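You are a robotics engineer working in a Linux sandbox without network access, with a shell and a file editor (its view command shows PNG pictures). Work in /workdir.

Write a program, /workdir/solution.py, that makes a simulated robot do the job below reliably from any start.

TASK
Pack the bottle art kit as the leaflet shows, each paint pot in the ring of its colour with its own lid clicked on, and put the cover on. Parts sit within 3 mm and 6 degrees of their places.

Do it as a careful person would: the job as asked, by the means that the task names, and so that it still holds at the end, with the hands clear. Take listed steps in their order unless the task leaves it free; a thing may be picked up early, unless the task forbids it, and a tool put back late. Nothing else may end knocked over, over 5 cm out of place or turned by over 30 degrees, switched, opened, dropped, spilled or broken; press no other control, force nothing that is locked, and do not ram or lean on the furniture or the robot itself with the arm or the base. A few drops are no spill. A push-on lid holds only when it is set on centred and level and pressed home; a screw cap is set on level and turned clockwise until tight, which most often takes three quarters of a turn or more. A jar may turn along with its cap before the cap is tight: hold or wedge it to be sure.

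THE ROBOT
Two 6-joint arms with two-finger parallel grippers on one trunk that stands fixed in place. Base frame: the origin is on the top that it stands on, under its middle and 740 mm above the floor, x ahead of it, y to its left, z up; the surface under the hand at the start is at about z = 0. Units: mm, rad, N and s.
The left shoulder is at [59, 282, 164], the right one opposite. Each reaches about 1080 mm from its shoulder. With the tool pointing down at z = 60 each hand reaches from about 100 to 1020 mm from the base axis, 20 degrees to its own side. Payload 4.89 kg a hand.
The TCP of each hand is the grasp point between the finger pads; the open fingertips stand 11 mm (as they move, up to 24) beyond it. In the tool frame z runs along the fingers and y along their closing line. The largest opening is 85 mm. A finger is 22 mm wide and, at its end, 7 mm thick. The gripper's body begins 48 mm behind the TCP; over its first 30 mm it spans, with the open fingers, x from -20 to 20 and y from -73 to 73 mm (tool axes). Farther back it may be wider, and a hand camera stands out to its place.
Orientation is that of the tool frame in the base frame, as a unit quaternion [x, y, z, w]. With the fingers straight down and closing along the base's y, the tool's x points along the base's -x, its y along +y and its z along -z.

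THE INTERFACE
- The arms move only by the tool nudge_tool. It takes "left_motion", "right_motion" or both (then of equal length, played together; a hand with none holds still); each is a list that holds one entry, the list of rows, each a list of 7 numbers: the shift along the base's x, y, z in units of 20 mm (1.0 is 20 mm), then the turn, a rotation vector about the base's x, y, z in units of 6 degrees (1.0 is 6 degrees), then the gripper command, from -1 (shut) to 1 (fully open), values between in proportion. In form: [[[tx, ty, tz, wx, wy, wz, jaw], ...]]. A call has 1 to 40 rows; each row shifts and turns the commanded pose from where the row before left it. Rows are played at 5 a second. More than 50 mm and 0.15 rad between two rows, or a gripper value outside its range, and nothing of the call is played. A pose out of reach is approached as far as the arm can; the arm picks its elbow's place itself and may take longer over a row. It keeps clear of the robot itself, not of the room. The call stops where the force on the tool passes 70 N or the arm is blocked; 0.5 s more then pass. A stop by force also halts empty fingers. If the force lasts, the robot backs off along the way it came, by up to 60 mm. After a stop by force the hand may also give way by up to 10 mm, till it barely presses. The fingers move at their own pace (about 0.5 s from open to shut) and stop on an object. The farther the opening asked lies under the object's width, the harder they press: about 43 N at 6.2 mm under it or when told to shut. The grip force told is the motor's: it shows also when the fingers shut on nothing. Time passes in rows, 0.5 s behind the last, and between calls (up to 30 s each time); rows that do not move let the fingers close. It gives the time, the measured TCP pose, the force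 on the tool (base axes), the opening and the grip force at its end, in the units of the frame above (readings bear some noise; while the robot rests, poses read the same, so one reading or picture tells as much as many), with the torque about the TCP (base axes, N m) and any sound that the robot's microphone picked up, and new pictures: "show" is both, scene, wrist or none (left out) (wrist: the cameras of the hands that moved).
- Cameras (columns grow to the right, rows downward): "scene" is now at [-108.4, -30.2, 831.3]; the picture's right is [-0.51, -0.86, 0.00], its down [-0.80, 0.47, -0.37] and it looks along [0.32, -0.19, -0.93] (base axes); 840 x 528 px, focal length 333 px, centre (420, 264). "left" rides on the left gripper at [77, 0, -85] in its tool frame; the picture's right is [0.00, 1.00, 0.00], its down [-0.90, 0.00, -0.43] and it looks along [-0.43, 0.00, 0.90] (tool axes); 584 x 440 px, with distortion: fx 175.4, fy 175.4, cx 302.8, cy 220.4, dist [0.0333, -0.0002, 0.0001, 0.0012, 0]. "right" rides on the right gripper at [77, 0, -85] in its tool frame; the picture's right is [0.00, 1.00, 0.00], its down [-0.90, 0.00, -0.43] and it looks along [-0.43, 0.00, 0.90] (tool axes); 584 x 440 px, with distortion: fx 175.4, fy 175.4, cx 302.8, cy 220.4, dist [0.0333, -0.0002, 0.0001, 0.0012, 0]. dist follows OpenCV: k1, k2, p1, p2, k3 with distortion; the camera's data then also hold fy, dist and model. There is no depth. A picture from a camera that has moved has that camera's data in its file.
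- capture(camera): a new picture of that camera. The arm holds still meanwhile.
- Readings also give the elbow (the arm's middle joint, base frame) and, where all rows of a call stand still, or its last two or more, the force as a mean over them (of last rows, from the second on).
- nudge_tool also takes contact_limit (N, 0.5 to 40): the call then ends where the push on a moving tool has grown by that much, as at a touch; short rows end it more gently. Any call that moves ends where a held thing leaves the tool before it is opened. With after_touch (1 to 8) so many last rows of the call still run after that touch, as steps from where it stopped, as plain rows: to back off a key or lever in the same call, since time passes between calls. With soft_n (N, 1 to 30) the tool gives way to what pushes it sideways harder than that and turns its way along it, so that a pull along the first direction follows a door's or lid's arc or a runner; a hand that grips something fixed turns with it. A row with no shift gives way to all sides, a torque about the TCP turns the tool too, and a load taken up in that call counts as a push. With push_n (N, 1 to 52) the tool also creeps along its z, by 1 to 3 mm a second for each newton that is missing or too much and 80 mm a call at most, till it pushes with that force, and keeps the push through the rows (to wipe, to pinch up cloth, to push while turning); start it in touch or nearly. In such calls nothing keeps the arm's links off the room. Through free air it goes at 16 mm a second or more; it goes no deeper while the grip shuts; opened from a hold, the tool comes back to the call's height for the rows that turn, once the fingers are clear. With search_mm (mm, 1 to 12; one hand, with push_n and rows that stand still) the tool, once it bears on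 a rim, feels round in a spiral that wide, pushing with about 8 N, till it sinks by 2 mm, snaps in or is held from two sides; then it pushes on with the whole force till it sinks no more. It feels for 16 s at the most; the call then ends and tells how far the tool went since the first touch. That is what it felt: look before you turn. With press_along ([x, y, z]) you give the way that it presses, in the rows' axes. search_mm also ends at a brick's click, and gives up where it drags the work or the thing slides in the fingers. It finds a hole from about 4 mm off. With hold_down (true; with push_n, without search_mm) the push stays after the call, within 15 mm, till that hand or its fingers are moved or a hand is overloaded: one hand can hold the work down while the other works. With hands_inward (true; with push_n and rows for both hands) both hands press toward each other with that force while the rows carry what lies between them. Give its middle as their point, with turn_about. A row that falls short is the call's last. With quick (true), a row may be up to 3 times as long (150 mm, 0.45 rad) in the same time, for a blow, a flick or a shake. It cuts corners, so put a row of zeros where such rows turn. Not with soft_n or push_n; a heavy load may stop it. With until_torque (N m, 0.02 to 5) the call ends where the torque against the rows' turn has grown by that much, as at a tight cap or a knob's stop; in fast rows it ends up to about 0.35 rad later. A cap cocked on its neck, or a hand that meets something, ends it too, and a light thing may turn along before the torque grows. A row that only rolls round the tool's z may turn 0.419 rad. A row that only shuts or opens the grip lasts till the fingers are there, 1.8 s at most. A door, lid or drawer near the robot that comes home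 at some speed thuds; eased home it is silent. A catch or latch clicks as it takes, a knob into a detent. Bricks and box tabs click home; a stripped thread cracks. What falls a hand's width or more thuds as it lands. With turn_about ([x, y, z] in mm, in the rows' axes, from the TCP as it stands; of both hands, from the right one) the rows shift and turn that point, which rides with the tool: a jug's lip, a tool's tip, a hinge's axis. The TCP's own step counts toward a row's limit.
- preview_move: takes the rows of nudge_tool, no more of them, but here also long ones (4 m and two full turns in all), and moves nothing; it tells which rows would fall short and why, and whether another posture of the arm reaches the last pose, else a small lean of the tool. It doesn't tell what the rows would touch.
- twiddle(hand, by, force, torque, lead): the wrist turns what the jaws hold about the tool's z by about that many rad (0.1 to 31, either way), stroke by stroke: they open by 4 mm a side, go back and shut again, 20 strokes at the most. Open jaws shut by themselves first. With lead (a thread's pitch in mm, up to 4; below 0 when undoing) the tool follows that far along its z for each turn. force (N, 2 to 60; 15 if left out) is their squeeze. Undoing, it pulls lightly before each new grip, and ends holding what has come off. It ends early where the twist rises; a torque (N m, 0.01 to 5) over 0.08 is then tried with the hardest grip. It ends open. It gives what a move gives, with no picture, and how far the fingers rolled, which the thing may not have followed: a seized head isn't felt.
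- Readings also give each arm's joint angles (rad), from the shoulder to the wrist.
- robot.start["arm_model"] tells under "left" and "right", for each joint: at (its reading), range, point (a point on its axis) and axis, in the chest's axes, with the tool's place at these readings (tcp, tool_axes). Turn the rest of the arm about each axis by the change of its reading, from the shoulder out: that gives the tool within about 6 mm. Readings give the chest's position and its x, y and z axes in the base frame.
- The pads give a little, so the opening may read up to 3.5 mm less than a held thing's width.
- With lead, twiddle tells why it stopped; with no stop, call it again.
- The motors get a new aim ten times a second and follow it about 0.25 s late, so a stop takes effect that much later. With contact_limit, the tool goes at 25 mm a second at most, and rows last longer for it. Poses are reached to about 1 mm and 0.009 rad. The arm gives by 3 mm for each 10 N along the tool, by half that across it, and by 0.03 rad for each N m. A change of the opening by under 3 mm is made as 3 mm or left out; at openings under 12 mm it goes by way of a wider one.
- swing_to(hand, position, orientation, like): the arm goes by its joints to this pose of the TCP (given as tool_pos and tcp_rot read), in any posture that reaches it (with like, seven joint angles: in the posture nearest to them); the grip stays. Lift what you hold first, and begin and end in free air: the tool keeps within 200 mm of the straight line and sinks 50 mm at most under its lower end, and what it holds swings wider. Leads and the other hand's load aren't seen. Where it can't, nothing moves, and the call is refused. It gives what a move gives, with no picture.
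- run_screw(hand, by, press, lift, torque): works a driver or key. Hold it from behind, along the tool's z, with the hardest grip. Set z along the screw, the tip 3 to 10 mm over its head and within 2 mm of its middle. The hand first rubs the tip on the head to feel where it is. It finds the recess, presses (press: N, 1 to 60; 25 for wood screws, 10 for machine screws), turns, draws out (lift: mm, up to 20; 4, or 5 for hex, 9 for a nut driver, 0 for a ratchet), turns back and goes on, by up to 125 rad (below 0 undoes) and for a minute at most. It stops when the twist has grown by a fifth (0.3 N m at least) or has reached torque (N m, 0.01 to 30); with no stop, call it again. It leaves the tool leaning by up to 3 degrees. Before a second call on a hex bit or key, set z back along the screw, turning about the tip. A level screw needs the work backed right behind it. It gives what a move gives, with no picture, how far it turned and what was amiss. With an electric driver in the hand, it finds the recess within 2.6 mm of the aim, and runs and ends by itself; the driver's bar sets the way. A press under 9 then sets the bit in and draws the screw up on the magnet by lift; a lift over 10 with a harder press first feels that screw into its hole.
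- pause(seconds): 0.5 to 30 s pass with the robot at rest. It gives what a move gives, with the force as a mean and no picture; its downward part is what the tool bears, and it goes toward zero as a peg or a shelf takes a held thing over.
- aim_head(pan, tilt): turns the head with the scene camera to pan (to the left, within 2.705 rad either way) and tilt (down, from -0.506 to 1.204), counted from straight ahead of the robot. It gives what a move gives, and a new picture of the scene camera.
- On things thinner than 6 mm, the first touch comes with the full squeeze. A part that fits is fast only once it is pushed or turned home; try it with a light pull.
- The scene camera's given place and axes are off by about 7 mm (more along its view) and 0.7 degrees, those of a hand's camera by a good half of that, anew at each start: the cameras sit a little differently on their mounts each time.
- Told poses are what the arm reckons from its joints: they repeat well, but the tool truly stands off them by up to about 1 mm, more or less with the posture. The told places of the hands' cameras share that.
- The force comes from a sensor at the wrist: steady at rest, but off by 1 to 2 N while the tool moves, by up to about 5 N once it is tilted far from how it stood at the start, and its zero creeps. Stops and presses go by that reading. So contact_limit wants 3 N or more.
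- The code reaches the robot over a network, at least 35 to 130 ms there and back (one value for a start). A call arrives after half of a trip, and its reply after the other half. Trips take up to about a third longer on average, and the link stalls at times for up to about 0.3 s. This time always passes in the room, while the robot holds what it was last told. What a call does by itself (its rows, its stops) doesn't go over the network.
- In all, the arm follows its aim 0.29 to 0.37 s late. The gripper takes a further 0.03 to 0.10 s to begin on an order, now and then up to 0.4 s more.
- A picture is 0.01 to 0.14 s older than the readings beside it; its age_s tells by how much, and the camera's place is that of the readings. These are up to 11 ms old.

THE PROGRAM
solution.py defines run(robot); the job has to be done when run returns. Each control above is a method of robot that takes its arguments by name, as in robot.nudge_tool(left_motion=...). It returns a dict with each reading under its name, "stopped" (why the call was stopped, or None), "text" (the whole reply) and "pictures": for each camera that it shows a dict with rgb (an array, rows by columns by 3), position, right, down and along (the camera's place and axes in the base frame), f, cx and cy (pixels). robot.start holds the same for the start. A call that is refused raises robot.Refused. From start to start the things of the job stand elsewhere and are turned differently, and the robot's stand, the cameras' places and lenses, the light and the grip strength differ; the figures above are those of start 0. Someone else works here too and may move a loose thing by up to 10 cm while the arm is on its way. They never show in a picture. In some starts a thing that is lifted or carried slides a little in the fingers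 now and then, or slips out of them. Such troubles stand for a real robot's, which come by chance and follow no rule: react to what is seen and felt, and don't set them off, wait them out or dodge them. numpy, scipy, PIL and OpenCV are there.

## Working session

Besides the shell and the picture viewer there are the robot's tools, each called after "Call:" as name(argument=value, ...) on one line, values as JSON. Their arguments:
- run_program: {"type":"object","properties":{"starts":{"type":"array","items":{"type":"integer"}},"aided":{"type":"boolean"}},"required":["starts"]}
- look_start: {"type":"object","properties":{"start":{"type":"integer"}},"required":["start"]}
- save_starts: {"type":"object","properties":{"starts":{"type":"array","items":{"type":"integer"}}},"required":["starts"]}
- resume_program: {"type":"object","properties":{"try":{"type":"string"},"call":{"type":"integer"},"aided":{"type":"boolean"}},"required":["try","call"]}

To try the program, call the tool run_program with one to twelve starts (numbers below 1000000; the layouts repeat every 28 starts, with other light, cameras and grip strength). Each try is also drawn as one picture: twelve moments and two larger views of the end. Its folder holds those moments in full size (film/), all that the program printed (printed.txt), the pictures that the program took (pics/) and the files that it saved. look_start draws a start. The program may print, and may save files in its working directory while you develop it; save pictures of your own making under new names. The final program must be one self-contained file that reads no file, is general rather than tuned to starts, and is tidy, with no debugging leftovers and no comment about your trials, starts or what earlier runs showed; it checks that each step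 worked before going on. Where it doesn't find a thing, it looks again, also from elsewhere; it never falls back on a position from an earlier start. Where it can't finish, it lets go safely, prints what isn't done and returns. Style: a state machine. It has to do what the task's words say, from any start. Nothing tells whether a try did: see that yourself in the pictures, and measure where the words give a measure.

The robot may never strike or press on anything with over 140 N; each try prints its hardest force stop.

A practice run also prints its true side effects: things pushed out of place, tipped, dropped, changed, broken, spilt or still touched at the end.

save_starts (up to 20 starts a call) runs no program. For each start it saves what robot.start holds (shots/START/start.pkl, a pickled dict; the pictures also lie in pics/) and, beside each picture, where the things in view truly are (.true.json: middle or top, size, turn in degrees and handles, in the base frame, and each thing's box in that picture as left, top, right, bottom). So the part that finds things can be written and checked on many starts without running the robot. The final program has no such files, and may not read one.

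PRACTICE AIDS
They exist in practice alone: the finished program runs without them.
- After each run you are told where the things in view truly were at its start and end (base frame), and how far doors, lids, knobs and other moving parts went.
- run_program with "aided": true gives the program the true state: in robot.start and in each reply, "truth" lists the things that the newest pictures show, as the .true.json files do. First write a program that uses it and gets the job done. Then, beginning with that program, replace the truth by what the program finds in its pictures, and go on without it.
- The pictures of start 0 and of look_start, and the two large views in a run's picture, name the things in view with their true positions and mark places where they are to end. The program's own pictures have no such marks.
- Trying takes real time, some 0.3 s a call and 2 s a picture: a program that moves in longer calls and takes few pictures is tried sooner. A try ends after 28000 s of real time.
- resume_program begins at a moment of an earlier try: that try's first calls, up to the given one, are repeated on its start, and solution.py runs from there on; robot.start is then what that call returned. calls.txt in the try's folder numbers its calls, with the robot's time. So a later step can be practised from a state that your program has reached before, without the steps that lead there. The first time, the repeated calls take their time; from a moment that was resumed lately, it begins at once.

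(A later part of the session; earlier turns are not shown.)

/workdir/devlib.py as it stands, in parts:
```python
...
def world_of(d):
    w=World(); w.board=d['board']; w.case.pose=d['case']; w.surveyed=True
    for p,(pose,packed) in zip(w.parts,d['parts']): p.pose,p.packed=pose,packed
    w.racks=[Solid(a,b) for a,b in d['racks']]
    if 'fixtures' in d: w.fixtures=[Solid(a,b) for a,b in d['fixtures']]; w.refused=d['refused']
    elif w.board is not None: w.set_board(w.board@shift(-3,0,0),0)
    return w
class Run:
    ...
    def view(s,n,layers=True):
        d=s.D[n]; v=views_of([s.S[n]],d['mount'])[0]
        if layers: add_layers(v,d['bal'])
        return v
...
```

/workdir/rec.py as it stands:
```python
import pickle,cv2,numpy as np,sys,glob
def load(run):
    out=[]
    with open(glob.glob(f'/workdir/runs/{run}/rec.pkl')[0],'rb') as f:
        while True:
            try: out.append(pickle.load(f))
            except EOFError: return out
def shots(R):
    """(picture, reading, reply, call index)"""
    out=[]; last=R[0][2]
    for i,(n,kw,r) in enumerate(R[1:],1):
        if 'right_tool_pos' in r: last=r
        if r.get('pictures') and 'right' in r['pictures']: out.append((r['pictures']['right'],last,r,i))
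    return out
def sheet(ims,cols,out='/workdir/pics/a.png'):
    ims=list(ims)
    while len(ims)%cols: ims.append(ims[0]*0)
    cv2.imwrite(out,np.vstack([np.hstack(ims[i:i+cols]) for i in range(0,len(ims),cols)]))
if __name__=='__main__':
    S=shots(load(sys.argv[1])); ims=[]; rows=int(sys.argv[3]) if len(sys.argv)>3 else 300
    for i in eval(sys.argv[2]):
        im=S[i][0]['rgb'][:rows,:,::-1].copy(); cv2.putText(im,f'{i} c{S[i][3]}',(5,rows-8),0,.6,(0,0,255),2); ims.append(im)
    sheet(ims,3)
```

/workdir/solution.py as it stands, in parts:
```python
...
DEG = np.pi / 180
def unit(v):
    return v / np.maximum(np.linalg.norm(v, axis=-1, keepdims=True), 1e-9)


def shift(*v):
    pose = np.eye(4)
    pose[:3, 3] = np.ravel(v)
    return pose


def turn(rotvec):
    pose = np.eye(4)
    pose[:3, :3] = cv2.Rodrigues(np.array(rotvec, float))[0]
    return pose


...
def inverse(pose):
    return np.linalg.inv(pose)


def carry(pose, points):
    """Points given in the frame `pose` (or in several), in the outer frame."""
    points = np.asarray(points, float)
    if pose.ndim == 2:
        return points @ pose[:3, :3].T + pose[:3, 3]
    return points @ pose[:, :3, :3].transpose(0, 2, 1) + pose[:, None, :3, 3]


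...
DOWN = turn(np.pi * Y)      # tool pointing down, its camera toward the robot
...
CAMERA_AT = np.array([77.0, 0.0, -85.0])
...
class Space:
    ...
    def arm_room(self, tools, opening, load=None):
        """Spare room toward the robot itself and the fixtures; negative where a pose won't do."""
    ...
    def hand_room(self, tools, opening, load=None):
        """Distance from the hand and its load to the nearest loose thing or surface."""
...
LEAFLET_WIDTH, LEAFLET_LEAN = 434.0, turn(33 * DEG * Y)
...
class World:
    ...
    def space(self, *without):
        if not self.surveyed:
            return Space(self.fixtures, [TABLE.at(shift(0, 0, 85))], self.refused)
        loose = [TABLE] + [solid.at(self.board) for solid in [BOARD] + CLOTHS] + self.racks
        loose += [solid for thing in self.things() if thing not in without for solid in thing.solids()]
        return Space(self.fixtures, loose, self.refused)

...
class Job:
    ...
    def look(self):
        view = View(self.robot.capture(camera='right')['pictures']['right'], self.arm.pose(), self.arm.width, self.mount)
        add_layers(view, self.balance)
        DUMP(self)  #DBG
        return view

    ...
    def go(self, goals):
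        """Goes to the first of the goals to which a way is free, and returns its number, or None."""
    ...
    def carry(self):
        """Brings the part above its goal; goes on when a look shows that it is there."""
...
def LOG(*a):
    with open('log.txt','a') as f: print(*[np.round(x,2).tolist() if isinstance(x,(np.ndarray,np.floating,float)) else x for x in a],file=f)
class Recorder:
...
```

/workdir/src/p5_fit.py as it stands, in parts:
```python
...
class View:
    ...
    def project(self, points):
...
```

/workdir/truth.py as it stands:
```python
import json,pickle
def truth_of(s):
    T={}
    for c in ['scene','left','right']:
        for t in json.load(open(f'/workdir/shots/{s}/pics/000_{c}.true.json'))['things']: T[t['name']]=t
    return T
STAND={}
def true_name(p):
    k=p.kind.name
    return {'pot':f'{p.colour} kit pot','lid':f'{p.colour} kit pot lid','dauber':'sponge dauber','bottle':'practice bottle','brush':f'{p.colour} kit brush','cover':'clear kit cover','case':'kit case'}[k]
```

View /workdir/runs/022_start27/film.png

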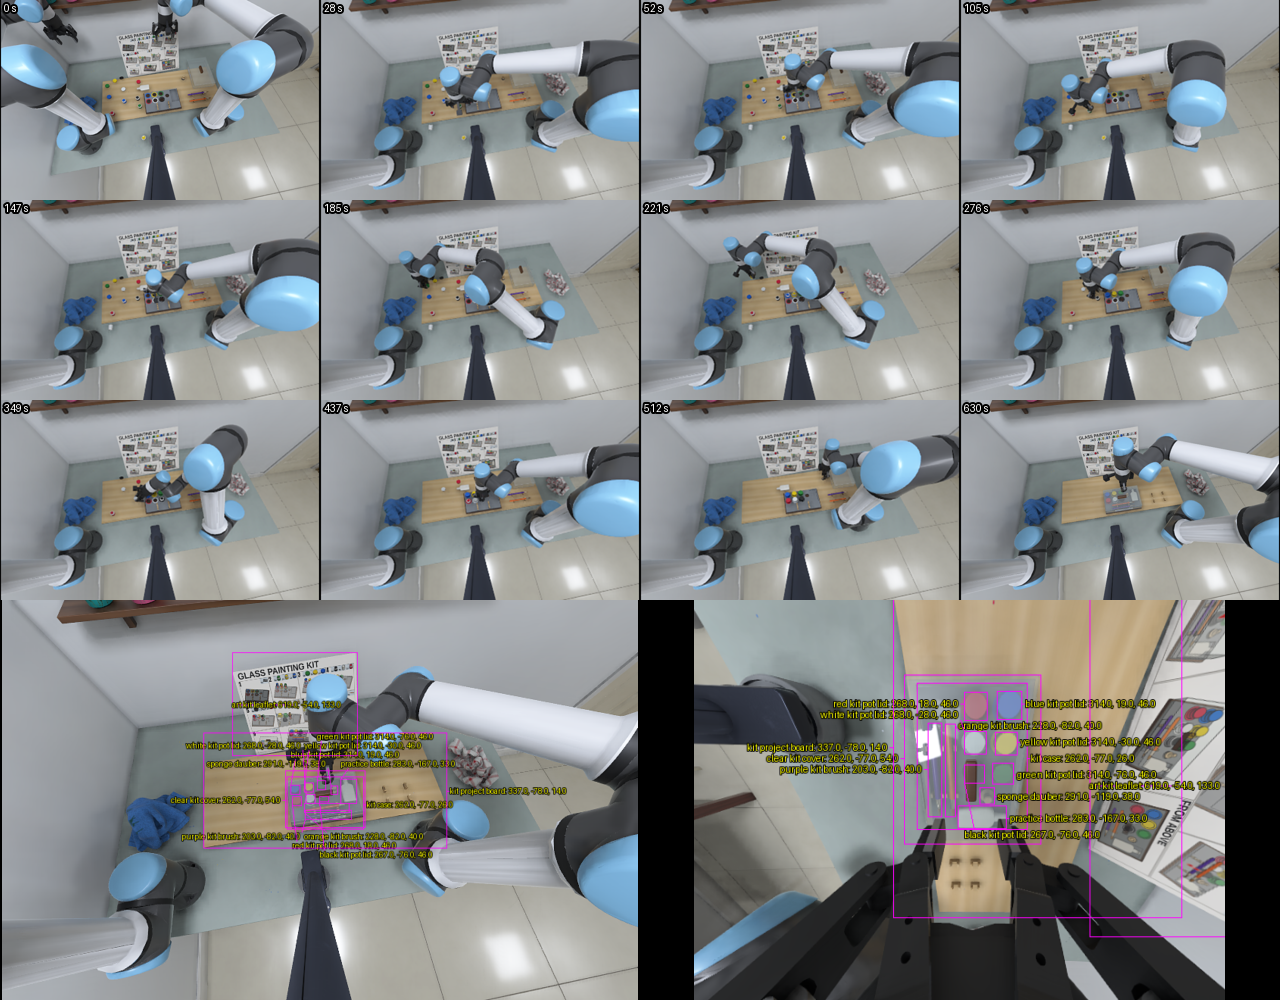

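```bash
cd /workdir && ls runs | head -40 | tr '\n' ' '; ls -la pics | head -50; cat xlib.py | head -60
```

```text
002_start1 004_start2 005_start2 006_start2 007_start2 008_start2 009_start2 011_start0 011_start1 011_start19 011_start8 012_start10 012_start11 012_start13 012_start14 012_start18 012_start22 012_start23 012_start25 012_start4 012_start5 012_start6 012_start7 013_start16 013_start9 014_start16 014_start9 015_start9 016_start0 016_start1 016_start11 016_start13 016_start19 016_start2 016_start20 016_start25 016_start3 016_start4 016_start5 016_start6 total 19512
drwxr-xr-x 2 agent agent    4096 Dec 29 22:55 .
drwxr-xr-x 8 agent agent    4096 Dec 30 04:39 ..
-rw-r--r-- 1 agent agent  607935 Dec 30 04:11 a.png
-rw-r--r-- 1 agent agent 1178396 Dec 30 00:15 b.png
-rw-r--r-- 1 agent agent 4005833 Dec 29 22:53 m0.png
-rw-r--r-- 1 agent agent 3975136 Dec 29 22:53 m1.png
-rw-r--r-- 1 agent agent 4030336 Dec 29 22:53 m2.png
-rw-r--r-- 1 agent agent 3771302 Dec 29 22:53 m3.png
-rw-r--r-- 1 agent agent 2392390 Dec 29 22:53 m4.png
import numpy as np, pickle, json
from scipy.spatial.transform import Rotation as Rot
DOWN=np.array([[-1.,0,0],[0,1,0],[0,0,-1]])
def Rz(a): return Rot.from_euler('z',a,degrees=True).as_matrix()
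def Ry(a): return Rot.from_euler('y',a,degrees=True).as_matrix()
def Rx(a): return Rot.from_euler('x',a,degrees=True).as_matrix()
class B:
    def __init__(s,robot):
        s.r=robot; s.last=robot.start; s.jaw={'left':1,'right':1}; s.log=[]
    def pose(s,h):
        return np.array(s.last[h+'_tool_pos'],float), Rot.from_quat(s.last[h+'_tcp_rot']).as_matrix()
    def go(s,h,p=None,R=None,jaw=None,step=40,astep=0.13,**kw):
        p0,R0=s.pose(h)
        p=p0 if p is None else np.array(p,float); R=R0 if R is None else R
        if jaw is not None: s.jaw[h]=jaw
        w=Rot.from_matrix(R@R0.T).as_rotvec(); d=p-p0
        n=int(max(1,np.ceil(np.linalg.norm(d)/step),np.ceil(np.linalg.norm(w)/astep)))
        row=[*map(float,d/n/20),*map(float,np.degrees(w)/n/6),float(s.jaw[h])]
        while n>0:
            k=min(n,40); n-=k
            s.last=s.r.nudge_tool(**{h+'_motion':[[row]*k]},**kw)
            if s.last['stopped']: LOG('STOP',s.last['stopped'][:90]); break
        q,Q=s.pose(h)
        LOG(h,'goal',np.round(p,1),'err',np.round(q-p,1),np.round(np.degrees(Rot.from_matrix(Q@R.T).as_rotvec()),1),'q',s.last[h+'_joint angles'],'F',s.last[h+'_ft_force'],'w',s.last[h+'_gripper_width'],s.last[h+'_finger_force'])
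        return s.last
    def snap(s,c):
        r=s.r.capture(camera=c)
        s.log.append(dict(cam=c,pic=r['pictures'][c],read={k:v for k,v in s.last.items() if k!='pictures'},reply={k:v for k,v in r.items() if k!='pictures'}))
        return r
    def save(s,n='log.pkl'): pickle.dump(s.log,open(n,'wb'))
def LOG(*a):
    with open('log.txt','a') as f: print(*a,file=f)
CAM=np.array([77,0,-85.])
def view(b,h,target,yaw,tilt,dist):
    R=Rz(yaw)@Ry(-(tilt-10))@DOWN
    d=Rz(yaw)@np.array([np.sin(np.radians(tilt)),0,-np.cos(np.radians(tilt))])
    p=np.array(target)-d*dist-R@CAM
    b.go(h,[p[0],p[1],max(p[2],130)],R); b.go(h,p,R); b.snap(h); b.go(h,[p[0],p[1],max(p[2],130)],R)
def still(b,h,jaw,n=3,**kw):
    b.jaw[h]=jaw
    b.last=b.r.nudge_tool(**{h+'_motion':[[[0,0,0,0,0,0,float(jaw)]]*n]},**kw)
    LOG('still',jaw,brief(b,h)); return b.last
def brief(b,h):
    r=b.last
    return f"t {r['clock']} p {r[h+'_tool_pos']} F {r[h+'_ft_force']} M {r[h+'_wrist_torque']} w {r[h+'_gripper_width']} g {r[h+'_finger_force']} "+' | '.join(l[:170] for l in r['text'].split('\n') if not l.startswith(('left','right','chest','head','clock','hardest','stops so','truth','stopped in')))
def J(w): return 2*w/85-1

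def tru(b,h,*names):
    r=b.snap(h)
    for t in r['truth']:
        if t['name'] in names: LOG('   TRUE',t['name'],t['centre'],'yaw',t['yaw'],'tilt',t['tilt'],t['foot_top_z'])
def tip(w): return float(np.interp(w,[0,15,30,46,60,85],[23.8,24.2,23.3,21.4,18.9,11]))
def pick(b,h,xy,ztip,w,R=DOWN,under=3):
    b.go(h,[*xy,100],R,jaw=J(w+16)); b.go(h,[*xy,ztip+tip(w)],R,step=15); still(b,h,J(w-under)); b.go(h,[*xy,100],R,step=15); LOG('lifted',brief(b,h))
def rel(b,h,d,n=1,**kw):
    p0=b.pose(h)[0]
    b.last=b.r.nudge_tool(**{h+'_motion':[[[*[float(x)/20/n for x in d],0,0,0,float(b.jaw[h])]]*n]},**kw)
    p,R=b.pose(h); return p-p0
def fine(b,h,p,tol=.25,n=6):
    for i in range(n):
```

```bash
cd /workdir && cat build.py && cp solution.py /tmp/sol_dev.py && python3 - <<'E'
s=open('/workdir/solution.py').read()
s+='''

def run(robot):
    global REC
    REC=Recorder(robot); job=Job(REC); st=job.park
    while st!=job.choose: st=st()
    w=job.world; w.surveyed=True
    leaf=w.fixtures[-1].pose
    face=w.board@shift(0,(inverse(w.board)@leaf)[1,3],0)@LEAFLET_LEAN
    LOG('face',face)
    job.arm.opening=85
    for y in (-20,-50,-80,-110):
      for lean,dist in ((35,125),(45,135)):
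        target=carry(face,(0,y,60))
        R=turn(-lean*DEG*Y)@DOWN
        eye=target+dist*carry(turn(-57*DEG*Y),-Z)*-1
        tool=shift(eye)@R@shift(-CAMERA_AT)
        for back in range(0,80,5):
            t=shift(back*unit(eye-target))@tool
            if w.space().arm_room(t[None],85)[0]>0 and w.space().hand_room(t[None],85)[0]>15: break
        LOG(y,lean,back,t[:3,3])
        if job.go([t]) is not None: job.look()
'''
open('/workdir/solution.py','w').write(s)
E
tail -50 /tmp/sol_dev.py | head -8; grep -n "REC *=" /tmp/sol_dev.py
```

```text
import sys,glob,re
# build.py final | dev [body]
mode=sys.argv[1]
src=''.join(open(f).read() for f in sorted(glob.glob('/workdir/src/p*.py')))
if mode=='final':
    src=''.join(l for l in src.splitlines(True) if not l.rstrip().endswith('#DBG'))
else:
    src+=open('/workdir/dev_rec.py').read()
    src+=open(sys.argv[2]).read() if len(sys.argv)>2 else '\n_run=run\ndef run(robot):\n    global REC\n    REC=Recorder(robot)\n    _run(REC)\n'
open('/workdir/solution.py','w').write(src)
                state = state()
            except (Trouble, robot.Refused) as trouble:
                print(f'Setback: {trouble}.')
                LOG('SETBACK', REC.n, str(trouble))  #DBG
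                job.count('setback', MOST_SETBACKS, 'too many setbacks')
                state = job.recover if state != job.finish else None
        except Stuck as stuck:
            print(f'Cannot go on: {stuck}.')
2089:    REC=Recorder(robot)
```

Call:
run_program(starts=[30], aided=true)

```text
start 30: the program ran to its end; ended at 98 s after 55 calls; force stops 0; side effects: none; picture: runs/023_start30/film.png
truly, at the start (base frame, mm): kit case middle [262.0, -128.0, 26.0], turned -90.0 degrees; blue kit pot middle [332.0, 113.0, 24.0], turned -46.0 degrees; yellow kit pot middle [179.0, 58.0, 24.0], turned -113.0 degrees; green kit pot middle [285.0, 245.0, 24.0], turned -173.0 degrees; red kit pot middle [194.0, 283.0, 24.0], turned 140.0 degrees; white kit pot middle [83.0, 163.0, 15.0], turned 161.0 degrees; black kit pot middle [114.0, -47.0, 15.0], turned 25.0 degrees; practice bottle middle [449.0, 68.0, 19.0], turned 88.0 degrees; sponge dauber middle [382.0, -194.0, 29.0], turned 163.0 degrees; orange kit brush middle [222.0, -398.0, 24.0], turned -90.0 degrees; purple kit brush middle [272.0, -398.0, 24.0], turned -90.0 degrees; clear kit cover middle [373.0, -406.0, 45.0], turned 89.0 degrees; blue kit pot lid middle [418.0, 267.0, 14.0], turned -135.0 degrees; yellow kit pot lid middle [441.0, -84.0, 14.0], turned -25.0 degrees; green kit pot lid middle [372.0, 176.0, 14.0], turned -20.0 degrees; red kit pot lid middle [496.0, 175.0, 14.0], turned 163.0 degrees
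truly, at the end (base frame, mm): kit case middle [262.0, -128.0, 26.0], turned -90.0 degrees; blue kit pot middle [332.0, 113.0, 24.0], turned -46.0 degrees; yellow kit pot middle [179.0, 58.0, 24.0], turned -113.0 degrees; green kit pot middle [285.0, 245.0, 24.0], turned -173.0 degrees; red kit pot middle [194.0, 283.0, 24.0], turned 140.0 degrees; white kit pot middle [83.0, 163.0, 15.0], turned 161.0 degrees; black kit pot middle [114.0, -47.0, 15.0], turned 25.0 degrees; practice bottle middle [449.0, 68.0, 19.0], turned 88.0 degrees; sponge dauber middle [382.0, -194.0, 29.0], turned 163.0 degrees; orange kit brush middle [222.0, -398.0, 24.0], turned -90.0 degrees; purple kit brush middle [272.0, -398.0, 24.0], turned -90.0 degrees; clear kit cover middle [373.0, -406.0, 45.0], turned 89.0 degrees; blue kit pot lid middle [418.0, 267.0, 14.0], turned -135.0 degrees; yellow kit pot lid middle [441.0, -84.0, 14.0], turned -25.0 degrees; green kit pot lid middle [372.0, 176.0, 14.0], turned -20.0 degrees; red kit pot lid middle [496.0, 175.0, 14.0], turned 163.0 degrees
```

```bash
cd /workdir && python3 build.py dev && cat > t28.py <<'E'
from devlib import *
r=Run('023_start30'); ns=[n for n in r.D if n>39]
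w=world_of(r.D[ns[-1]]); leaf=w.fixtures[-1].pose
face=w.board@shift(0,(inverse(w.board)@leaf)[1,3],0)@LEAFLET_LEAN
k=5
ys=np.arange(40,-160,-1/k); us=np.arange(125,0,-1/k)
P=carry(face,np.stack([np.zeros((len(us),len(ys))),ys[None]+0*us[:,None],us[:,None]+0*ys[None]],-1))
ims=[]
for n in ns[2:6]:
    v=r.view(n,False); px=v.project(P).astype(np.float32)
    ims.append(cv2.remap(v.image[:,:,::-1].copy(),px,None,cv2.INTER_CUBIC).clip(0,255).astype(np.uint8))
sheet(ims,2)
E
python3 t28.py
```

```text
(no output)
```

View /workdir/pics/a.png

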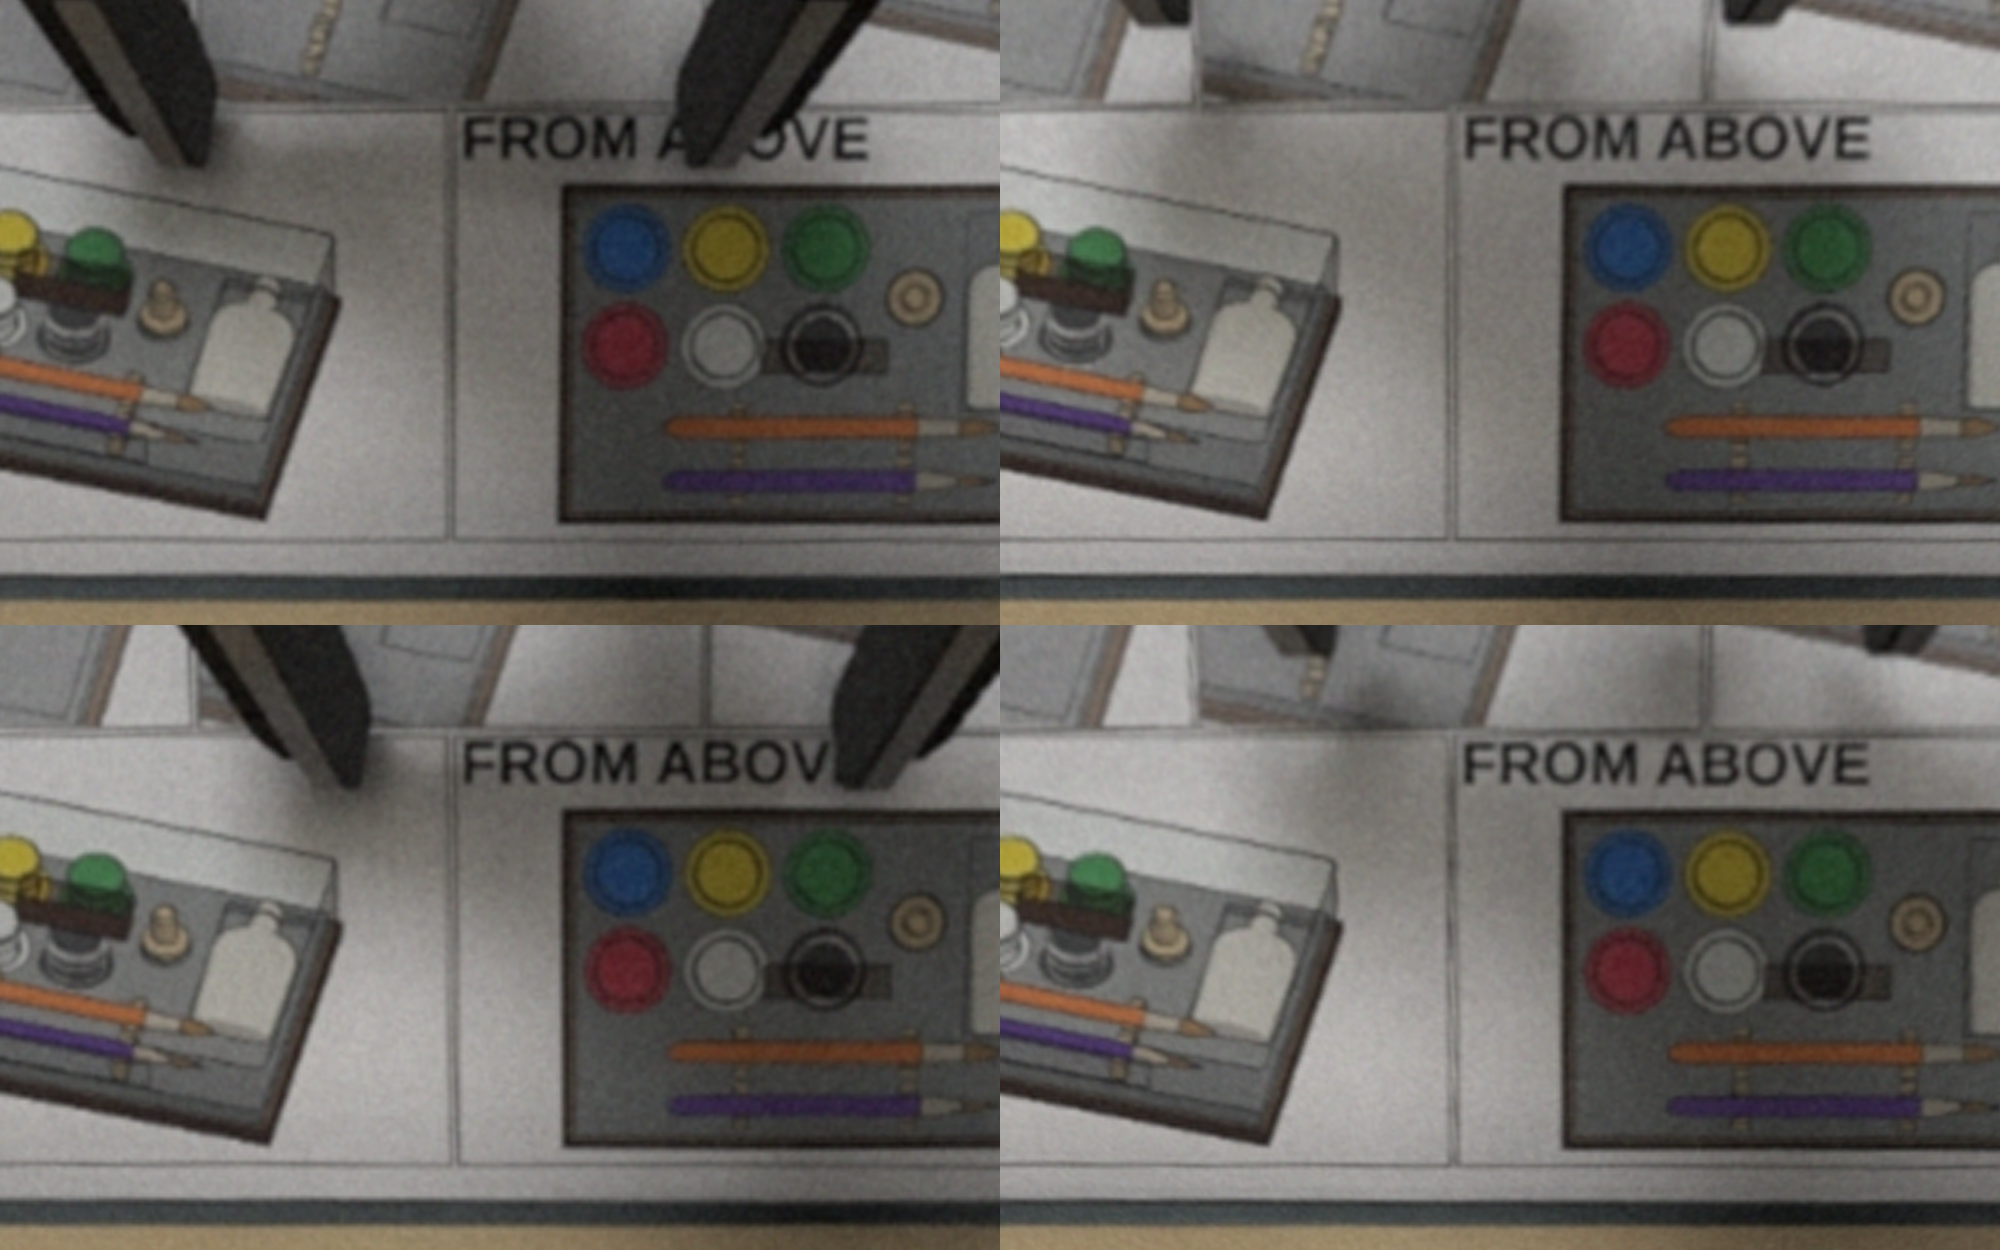

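Call:
run_program(starts=[50,42,51,29,34,39,36,32], aided=true)

```text
start 50: the program ran to its end; ended at 634 s after 369 calls; force stops 0; side effects: none; picture: runs/024_start50/film.png
truly, at the start (base frame, mm): kit case middle [160.0, -211.0, 26.0], turned 7.0 degrees; blue kit pot middle [303.0, 203.0, 24.0], turned -118.0 degrees; yellow kit pot middle [223.0, 91.0, 24.0], turned -51.0 degrees; green kit pot middle [236.0, 195.0, 24.0], turned 114.0 degrees; red kit pot middle [37.0, 115.0, 15.0], turned 70.0 degrees; white kit pot middle [135.0, 91.0, 14.0], turned 89.0 degrees; black kit pot middle [333.0, -6.0, 24.0], turned 59.0 degrees; practice bottle middle [441.0, -175.0, 19.0], turned -126.0 degrees; sponge dauber middle [415.0, -280.0, 29.0], turned 82.0 degrees; clear kit cover middle [449.0, -533.0, 45.0], turned -27.0 degrees; blue kit pot lid middle [354.0, 189.0, 14.0], turned 4.0 degrees; yellow kit pot lid middle [488.0, 216.0, 14.0], turned 76.0 degrees; green kit pot lid middle [411.0, 132.0, 14.0], turned -30.0 degrees; red kit pot lid middle [465.0, 146.0, 14.0], turned -160.0 degrees; white kit pot lid middle [468.0, -58.0, 14.0], turned 46.0 degrees; black kit pot lid middle [390.0, -61.0, 14.0], turned 34.0 degrees
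truly, at the end (base frame, mm): kit case middle [183.0, -209.0, 26.0], turned 7.0 degrees; green kit pot middle [177.0, -158.0, 33.0], turned -152.0 degrees; black kit pot middle [181.0, -203.0, 33.0], turned -128.0 degrees; practice bottle middle [270.0, -178.0, 33.0], turned 6.0 degrees; sponge dauber middle [221.0, -176.0, 38.0], turned -107.0 degrees; orange kit brush middle [191.0, -243.0, 40.0], turned 6.0 degrees; purple kit brush middle [194.0, -268.0, 40.0], turned 6.0 degrees; clear kit cover middle [183.0, -209.0, 54.0], turned 7.0 degrees; blue kit pot lid middle [83.0, -169.0, 46.0], turned 57.0 degrees; yellow kit pot lid middle [130.0, -164.0, 46.0], turned 127.0 degrees; green kit pot lid middle [177.0, -158.0, 46.0], turned -143.0 degrees; red kit pot lid middle [89.0, -215.0, 46.0], turned 115.0 degrees; white kit pot lid middle [136.0, -209.0, 46.0], turned -38.0 degrees; black kit pot lid middle [181.0, -203.0, 46.0], turned 131.0 degrees; kit project board middle [337.0, -178.0, 14.0], turned -90.0 degrees
The kit is packed and covered.

start 42: the program ran to its end; ended at 594 s after 351 calls; force stops 0; side effects: none; picture: runs/024_start42/film.png
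truly, at the start (base frame, mm): kit case middle [166.0, -158.0, 26.0], turned 88.0 degrees; blue kit pot middle [263.0, 124.0, 24.0], turned 90.0 degrees; yellow kit pot middle [200.0, 26.0, 24.0], turned 101.0 degrees; green kit pot middle [299.0, 13.0, 24.0], turned 150.0 degrees; red kit pot middle [173.0, 134.0, 24.0], turned 10.0 degrees; white kit pot middle [180.0, 221.0, 24.0], turned 42.0 degrees; black kit pot middle [244.0, 209.0, 24.0], turned 82.0 degrees; practice bottle middle [434.0, -15.0, 19.0], turned 98.0 degrees; sponge dauber middle [420.0, -355.0, 29.0], turned -163.0 degrees; orange kit brush middle [222.0, -447.0, 24.0], turned -90.0 degrees; purple kit brush middle [273.0, -447.0, 24.0], turned -90.0 degrees; clear kit cover middle [490.0, -515.0, 45.0], turned -4.0 degrees; blue kit pot lid middle [440.0, 75.0, 14.0], turned 58.0 degrees; yellow kit pot lid middle [397.0, -161.0, 14.0], turned -108.0 degrees; green kit pot lid middle [404.0, -93.0, 14.0], turned 35.0 degrees; red kit pot lid middle [512.0, 102.0, 12.0], turned 39.0 degrees
truly, at the end (base frame, mm): kit case middle [165.0, -157.0, 26.0], turned 88.0 degrees; green kit pot middle [112.0, -156.0, 27.0], turned -15.0 degrees; practice bottle middle [146.0, -66.0, 30.0], turned 88.0 degrees; sponge dauber middle [137.0, -115.0, 35.0], turned 120.0 degrees; orange kit brush middle [196.0, -154.0, 43.0], turned 88.0 degrees; purple kit brush middle [222.0, -155.0, 46.0], turned 88.0 degrees; clear kit cover middle [161.0, -157.0, 53.0], turned 88.0 degrees; blue kit pot lid middle [109.0, -250.0, 39.0], turned -109.0 degrees; yellow kit pot lid middle [110.0, -203.0, 40.0], turned -155.0 degrees; green kit pot lid middle [111.0, -156.0, 40.0], turned -54.0 degrees; red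 kit pot lid middle [154.0, -251.0, 45.0], turned -87.0 degrees; white kit pot lid middle [156.0, -205.0, 45.0], turned 0.0 degrees; black kit pot lid middle [158.0, -157.0, 45.0], turned -106.0 degrees; kit project board middle [337.0, -178.0, 14.0], turned -90.0 degrees
Setback: the blue lid has shifted between the fingers.
The kit is packed and covered.

start 51: the program ran to its end; ended at 596 s after 365 calls; force stops 0; side effects: none; picture: runs/024_start51/film.png
truly, at the start (base frame, mm): kit case middle [167.0, -201.0, 26.0], turned -8.0 degrees; blue kit pot middle [299.0, 5.0, 24.0], turned -105.0 degrees; yellow kit pot middle [67.0, 47.0, 15.0], turned 171.0 degrees; green kit pot middle [247.0, 210.0, 24.0], turned 23.0 degrees; red kit pot middle [178.0, 34.0, 24.0], turned 9.0 degrees; white kit pot middle [60.0, 121.0, 15.0], turned -151.0 degrees; black kit pot middle [112.0, -67.0, 15.0], turned 88.0 degrees; practice bottle middle [422.0, -118.0, 19.0], turned -82.0 degrees; sponge dauber middle [411.0, -273.0, 29.0], turned -118.0 degrees; clear kit cover middle [407.0, -477.0, 45.0], turned 90.0 degrees; blue kit pot lid middle [475.0, 85.0, 14.0], turned -79.0 degrees; yellow kit pot lid middle [468.0, 144.0, 14.0], turned -159.0 degrees; green kit pot lid middle [386.0, 223.0, 14.0], turned 16.0 degrees; red kit pot lid middle [377.0, 93.0, 14.0], turned -162.0 degrees; white kit pot lid middle [457.0, 217.0, 14.0], turned -76.0 degrees; black kit pot lid middle [416.0, -35.0, 14.0], turned -33.0 degrees
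truly, at the end (base frame, mm): kit case middle [167.0, -200.0, 26.0], turned -8.0 degrees; blue kit pot middle [80.0, -136.0, 27.0], turned 8.0 degrees; practice bottle middle [258.0, -192.0, 39.0], turned -9.0 degrees; sponge dauber middle [212.0, -178.0, 41.0], turned 70.0 degrees; orange kit brush middle [166.0, -235.0, 40.0], turned -8.0 degrees; purple kit brush middle [162.0, -260.0, 40.0], turned -8.0 degrees; clear kit cover middle [165.0, -200.0, 54.0], turned 172.0 degrees; blue kit pot lid middle [79.0, -136.0, 40.0], turned -42.0 degrees; yellow kit pot lid middle [125.0, -142.0, 43.0], turned -47.0 degrees; green kit pot lid middle [172.0, -149.0, 46.0], turned -110.0 degrees; red kit pot lid middle [73.0, -182.0, 39.0], turned 158.0 degrees; white kit pot lid middle [119.0, -188.0, 43.0], turned -130.0 degrees; black kit pot lid middle [165.0, -194.0, 46.0], turned 127.0 degrees; kit project board middle [337.0, -178.0, 14.0], turned -90.0 degrees
Setback: the load has moved in the fingers.
Setback: no way is free for the purple brush.
Setback: no way is free for the purple brush.
Setback: the arm was held up on its way.
The kit is packed and covered.

start 29: the program ran to its end; ended at 554 s after 346 calls; force stops 0; side effects: none; picture: runs/024_start29/film.png
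truly, at the start (base frame, mm): kit case middle [155.0, -31.0, 25.0], turned -89.0 degrees; blue kit pot middle [259.0, 256.0, 24.0], turned 55.0 degrees; yellow kit pot middle [179.0, 126.0, 24.0], turned -7.0 degrees; green kit pot middle [241.0, 152.0, 24.0], turned -30.0 degrees; red kit pot middle [38.0, 123.0, 15.0], turned -99.0 degrees; black kit pot middle [287.0, 112.0, 24.0], turned -90.0 degrees; practice bottle middle [450.0, 20.0, 19.0], turned -11.0 degrees; sponge dauber middle [426.0, -162.0, 29.0], turned 94.0 degrees; orange kit brush middle [222.0, -347.0, 24.0], turned -90.0 degrees; purple kit brush middle [272.0, -347.0, 24.0], turned -90.0 degrees; clear kit cover middle [417.0, -358.0, 45.0], turned -90.0 degrees; blue kit pot lid middle [445.0, 211.0, 14.0], turned 53.0 degrees; yellow kit pot lid middle [451.0, 336.0, 14.0], turned -90.0 degrees; green kit pot lid middle [500.0, 266.0, 14.0], turned 77.0 degrees; red kit pot lid middle [466.0, -68.0, 14.0], turned -66.0 degrees; white kit pot lid middle [364.0, 101.0, 14.0], turned -95.0 degrees
truly, at the end (base frame, mm): kit case middle [173.0, -31.0, 26.0], turned -89.0 degrees; practice bottle middle [195.0, -120.0, 33.0], turned -88.0 degrees; sponge dauber middle [202.0, -72.0, 38.0], turned -86.0 degrees; orange kit brush middle [139.0, -37.0, 40.0], turned -88.0 degrees; purple kit brush middle [112.0, -37.0, 40.0], turned -89.0 degrees; clear kit cover middle [173.0, -31.0, 54.0], turned -89.0 degrees; blue kit pot lid middle [221.0, 65.0, 46.0], turned 69.0 degrees; yellow kit pot lid middle [222.0, 18.0, 46.0], turned 16.0 degrees; green kit pot lid middle [224.0, -28.0, 46.0], turned -42.0 degrees; red kit pot lid middle [175.0, 64.0, 46.0], turned 70.0 degrees; white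 kit pot lid middle [177.0, 17.0, 46.0], turned -79.0 degrees; black kit pot lid middle [178.0, -30.0, 46.0], turned 59.0 degrees; kit project board middle [337.0, -78.0, 14.0], turned -90.0 degrees
The kit is packed and covered.

start 34: the program ran to its end; ended at 597 s after 350 calls; force stops 0; side effects: none; picture: runs/024_start34/film.png
truly, at the start (base frame, mm): kit case middle [127.0, -168.0, 24.0], turned -2.0 degrees; blue kit pot middle [234.0, 203.0, 24.0], turned -49.0 degrees; yellow kit pot middle [187.0, 144.0, 24.0], turned -173.0 degrees; green kit pot middle [331.0, 35.0, 24.0], turned 154.0 degrees; red kit pot middle [176.0, 219.0, 24.0], turned 43.0 degrees; white kit pot middle [170.0, 324.0, 24.0], turned -66.0 degrees; black kit pot middle [328.0, 101.0, 24.0], turned 36.0 degrees; practice bottle middle [341.0, -46.0, 19.0], turned 66.0 degrees; sponge dauber middle [440.0, -167.0, 29.0], turned -150.0 degrees; orange kit brush middle [204.0, -344.0, 24.0], turned -91.0 degrees; purple kit brush middle [254.0, -346.0, 24.0], turned -91.0 degrees; clear kit cover middle [370.0, -369.0, 45.0], turned -83.0 degrees; blue kit pot lid middle [442.0, 218.0, 14.0], turned 179.0 degrees; yellow kit pot lid middle [499.0, 231.0, 14.0], turned -100.0 degrees; green kit pot lid middle [448.0, 292.0, 14.0], turned -58.0 degrees; red kit pot lid middle [356.0, 186.0, 14.0], turned 118.0 degrees
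truly, at the end (base frame, mm): kit case middle [127.0, -167.0, 24.0], turned -2.0 degrees; green kit pot middle [128.0, -115.0, 31.0], turned -102.0 degrees; black kit pot middle [126.0, -161.0, 31.0], turned -127.0 degrees; practice bottle middle [218.0, -149.0, 37.0], turned -2.0 degrees; sponge dauber middle [170.0, -140.0, 39.0], turned 43.0 degrees; orange kit brush middle [131.0, -202.0, 39.0], turned -2.0 degrees; purple kit brush middle [130.0, -228.0, 39.0], turned -1.0 degrees; clear kit cover middle [126.0, -167.0, 52.0], turned -1.0 degrees; blue kit pot lid middle [33.0, -113.0, 38.0], turned -153.0 degrees; yellow kit pot lid middle [80.0, -114.0, 41.0], turned 19.0 degrees; green kit pot lid middle [127.0, -115.0, 44.0], turned -150.0 degrees; red kit pot lid middle [32.0, -159.0, 38.0], turned 86.0 degrees; white kit pot lid middle [79.0, -160.0, 41.0], turned -62.0 degrees; black kit pot lid middle [125.0, -161.0, 44.0], turned 9.0 degrees; kit project board middle [326.0, -78.0, 14.0], turned -91.0 degrees
The kit is packed and covered.

start 39: the program ran to its end; ended at 655 s after 386 calls; force stops 0; side effects: none; picture: runs/024_start39/film.png
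truly, at the start (base frame, mm): kit case middle [154.0, -140.0, 25.0], turned -177.0 degrees; blue kit pot middle [225.0, 9.0, 24.0], turned 42.0 degrees; yellow kit pot middle [115.0, 103.0, 15.0], turned 138.0 degrees; green kit pot middle [287.0, 62.0, 24.0], turned -112.0 degrees; red kit pot middle [148.0, 70.0, 14.0], turned 90.0 degrees; white kit pot middle [185.0, 213.0, 24.0], turned -137.0 degrees; black kit pot middle [288.0, 2.0, 24.0], turned 113.0 degrees; practice bottle middle [407.0, 6.0, 19.0], turned 12.0 degrees; sponge dauber middle [329.0, -140.0, 29.0], turned 149.0 degrees; orange kit brush middle [222.0, -348.0, 24.0], turned -90.0 degrees; purple kit brush middle [272.0, -348.0, 24.0], turned -90.0 degrees; clear kit cover middle [417.0, -358.0, 45.0], turned -90.0 degrees; blue kit pot lid middle [357.0, 205.0, 14.0], turned 176.0 degrees; yellow kit pot lid middle [502.0, 193.0, 14.0], turned 36.0 degrees; green kit pot lid middle [476.0, 266.0, 14.0], turned 60.0 degrees; red kit pot lid middle [451.0, 95.0, 14.0], turned 14.0 degrees
truly, at the end (base frame, mm): kit case middle [153.0, -140.0, 25.0], turned -177.0 degrees; green kit pot middle [155.0, -190.0, 32.0], turned 162.0 degrees; black kit pot middle [153.0, -144.0, 32.0], turned -96.0 degrees; practice bottle middle [64.0, -165.0, 26.0], turned -177.0 degrees; sponge dauber middle [113.0, -169.0, 35.0], turned -72.0 degrees; orange kit brush middle [147.0, -106.0, 39.0], turned -177.0 degrees; purple kit brush middle [145.0, -79.0, 39.0], turned -177.0 degrees; clear kit cover middle [152.0, -140.0, 53.0], turned 3.0 degrees; blue kit pot lid middle [249.0, -185.0, 51.0], turned -149.0 degrees; yellow kit pot lid middle [201.0, -188.0, 48.0], turned 7.0 degrees; green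 kit pot lid middle [155.0, -190.0, 45.0], turned -101.0 degrees; red kit pot lid middle [247.0, -139.0, 51.0], turned -27.0 degrees; white kit pot lid middle [200.0, -142.0, 48.0], turned 12.0 degrees; black kit pot lid middle [152.0, -144.0, 45.0], turned 149.0 degrees; kit project board middle [337.0, -78.0, 14.0], turned -90.0 degrees
The kit is packed and covered.

start 36: the program ran to its end; ended at 586 s after 380 calls; force stops 0; side effects: none; picture: runs/024_start36/film.png
truly, at the start (base frame, mm): kit case middle [262.0, 22.0, 26.0], turned -90.0 degrees; blue kit pot middle [302.0, 277.0, 24.0], turned 150.0 degrees; yellow kit pot middle [53.0, 264.0, 15.0], turned 18.0 degrees; green kit pot middle [108.0, 113.0, 15.0], turned 40.0 degrees; red kit pot middle [1.0, 179.0, 15.0], turned 77.0 degrees; black kit pot middle [238.0, 327.0, 24.0], turned -115.0 degrees; practice bottle middle [444.0, 71.0, 19.0], turned -149.0 degrees; sponge dauber middle [381.0, -75.0, 29.0], turned -80.0 degrees; orange kit brush middle [222.0, -248.0, 24.0], turned -90.0 degrees; purple kit brush middle [272.0, -248.0, 24.0], turned -90.0 degrees; clear kit cover middle [494.0, -316.0, 45.0], turned 8.0 degrees; blue kit pot lid middle [363.0, 314.0, 14.0], turned 82.0 degrees; yellow kit pot lid middle [500.0, 349.0, 14.0], turned 167.0 degrees; green kit pot lid middle [427.0, 155.0, 14.0], turned 14.0 degrees; red kit pot lid middle [436.0, 352.0, 14.0], turned 83.0 degrees; white kit pot lid middle [422.0, 277.0, 14.0], turned -90.0 degrees
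truly, at the end (base frame, mm): kit case middle [263.0, 23.0, 26.0], turned -90.0 degrees; blue kit pot middle [314.0, 118.0, 33.0], turned -166.0 degrees; black kit pot middle [268.0, 23.0, 33.0], turned 80.0 degrees; practice bottle middle [283.0, -67.0, 33.0], turned -90.0 degrees; sponge dauber middle [290.0, -19.0, 38.0], turned 81.0 degrees; orange kit brush middle [229.0, 18.0, 40.0], turned -90.0 degrees; purple kit brush middle [202.0, 18.0, 40.0], turned -90.0 degrees; clear kit cover middle [263.0, 23.0, 54.0], turned 90.0 degrees; blue kit pot lid middle [314.0, 118.0, 46.0], turned 127.0 degrees; yellow kit pot lid middle [314.0, 71.0, 46.0], turned -133.0 degrees; green kit pot lid middle [314.0, 24.0, 46.0], turned -107.0 degrees; red kit pot lid middle [268.0, 118.0, 46.0], turned 34.0 degrees; white kit pot lid middle [268.0, 71.0, 46.0], turned -120.0 degrees; black kit pot lid middle [268.0, 23.0, 46.0], turned 96.0 degrees; kit project board middle [337.0, 22.0, 14.0], turned -90.0 degrees; art kit leaflet middle [607.0, 22.0, 133.0], turned -90.0 degrees
Setback: the load has moved in the fingers.
Setback: the fingers did not close on the black lid.
Setback: the sponge dauber has shifted between the fingers.
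The kit is packed and covered.

start 32: the program ran to its end; ended at 552 s after 355 calls; force stops 0; side effects: none; picture: runs/024_start32/film.png
truly, at the start (base frame, mm): kit case middle [262.0, -178.0, 26.0], turned -90.0 degrees; blue kit pot middle [241.0, 198.0, 24.0], turned 79.0 degrees; yellow kit pot middle [91.0, -6.0, 15.0], turned 77.0 degrees; green kit pot middle [318.0, 122.0, 24.0], turned 148.0 degrees; red kit pot middle [118.0, 66.0, 15.0], turned 125.0 degrees; white kit pot middle [175.0, 78.0, 24.0], turned -123.0 degrees; black kit pot middle [287.0, 12.0, 24.0], turned -90.0 degrees; practice bottle middle [434.0, -142.0, 19.0], turned 86.0 degrees; sponge dauber middle [469.0, -290.0, 29.0], turned 120.0 degrees; orange kit brush middle [222.0, -447.0, 24.0], turned -90.0 degrees; purple kit brush middle [273.0, -447.0, 24.0], turned -90.0 degrees; clear kit cover middle [417.0, -458.0, 45.0], turned -90.0 degrees; blue kit pot lid middle [393.0, -38.0, 14.0], turned -18.0 degrees; yellow kit pot lid middle [525.0, 124.0, 5.0], turned -3.0 degrees; green kit pot lid middle [381.0, 46.0, 14.0], turned 108.0 degrees; red kit pot lid middle [346.0, 224.0, 14.0], turned 3.0 degrees
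truly, at the end (base frame, mm): kit case middle [263.0, -178.0, 26.0], turned -90.0 degrees; green kit pot middle [314.0, -176.0, 33.0], turned 161.0 degrees; practice bottle middle [283.0, -268.0, 33.0], turned -90.0 degrees; sponge dauber middle [291.0, -220.0, 38.0], turned -60.0 degrees; orange kit brush middle [228.0, -182.0, 40.0], turned -90.0 degrees; purple kit brush middle [202.0, -183.0, 40.0], turned -90.0 degrees; clear kit cover middle [263.0, -178.0, 54.0], turned -90.0 degrees; blue kit pot lid middle [313.0, -82.0, 46.0], turned 42.0 degrees; yellow kit pot lid middle [314.0, -129.0, 46.0], turned -3.0 degrees; green kit pot lid middle [314.0, -176.0, 46.0], turned -13.0 degrees; red kit pot lid middle [267.0, -83.0, 46.0], turned -71.0 degrees; white kit pot lid middle [267.0, -129.0, 46.0], turned 38.0 degrees; black kit pot lid middle [269.0, -177.0, 46.0], turned -178.0 degrees; kit project board middle [337.0, -178.0, 14.0], turned -90.0 degrees; art kit leaflet middle [617.0, -245.0, 133.0], turned -89.0 degrees
Setback: the load has moved in the fingers.
The kit is packed and covered.
```

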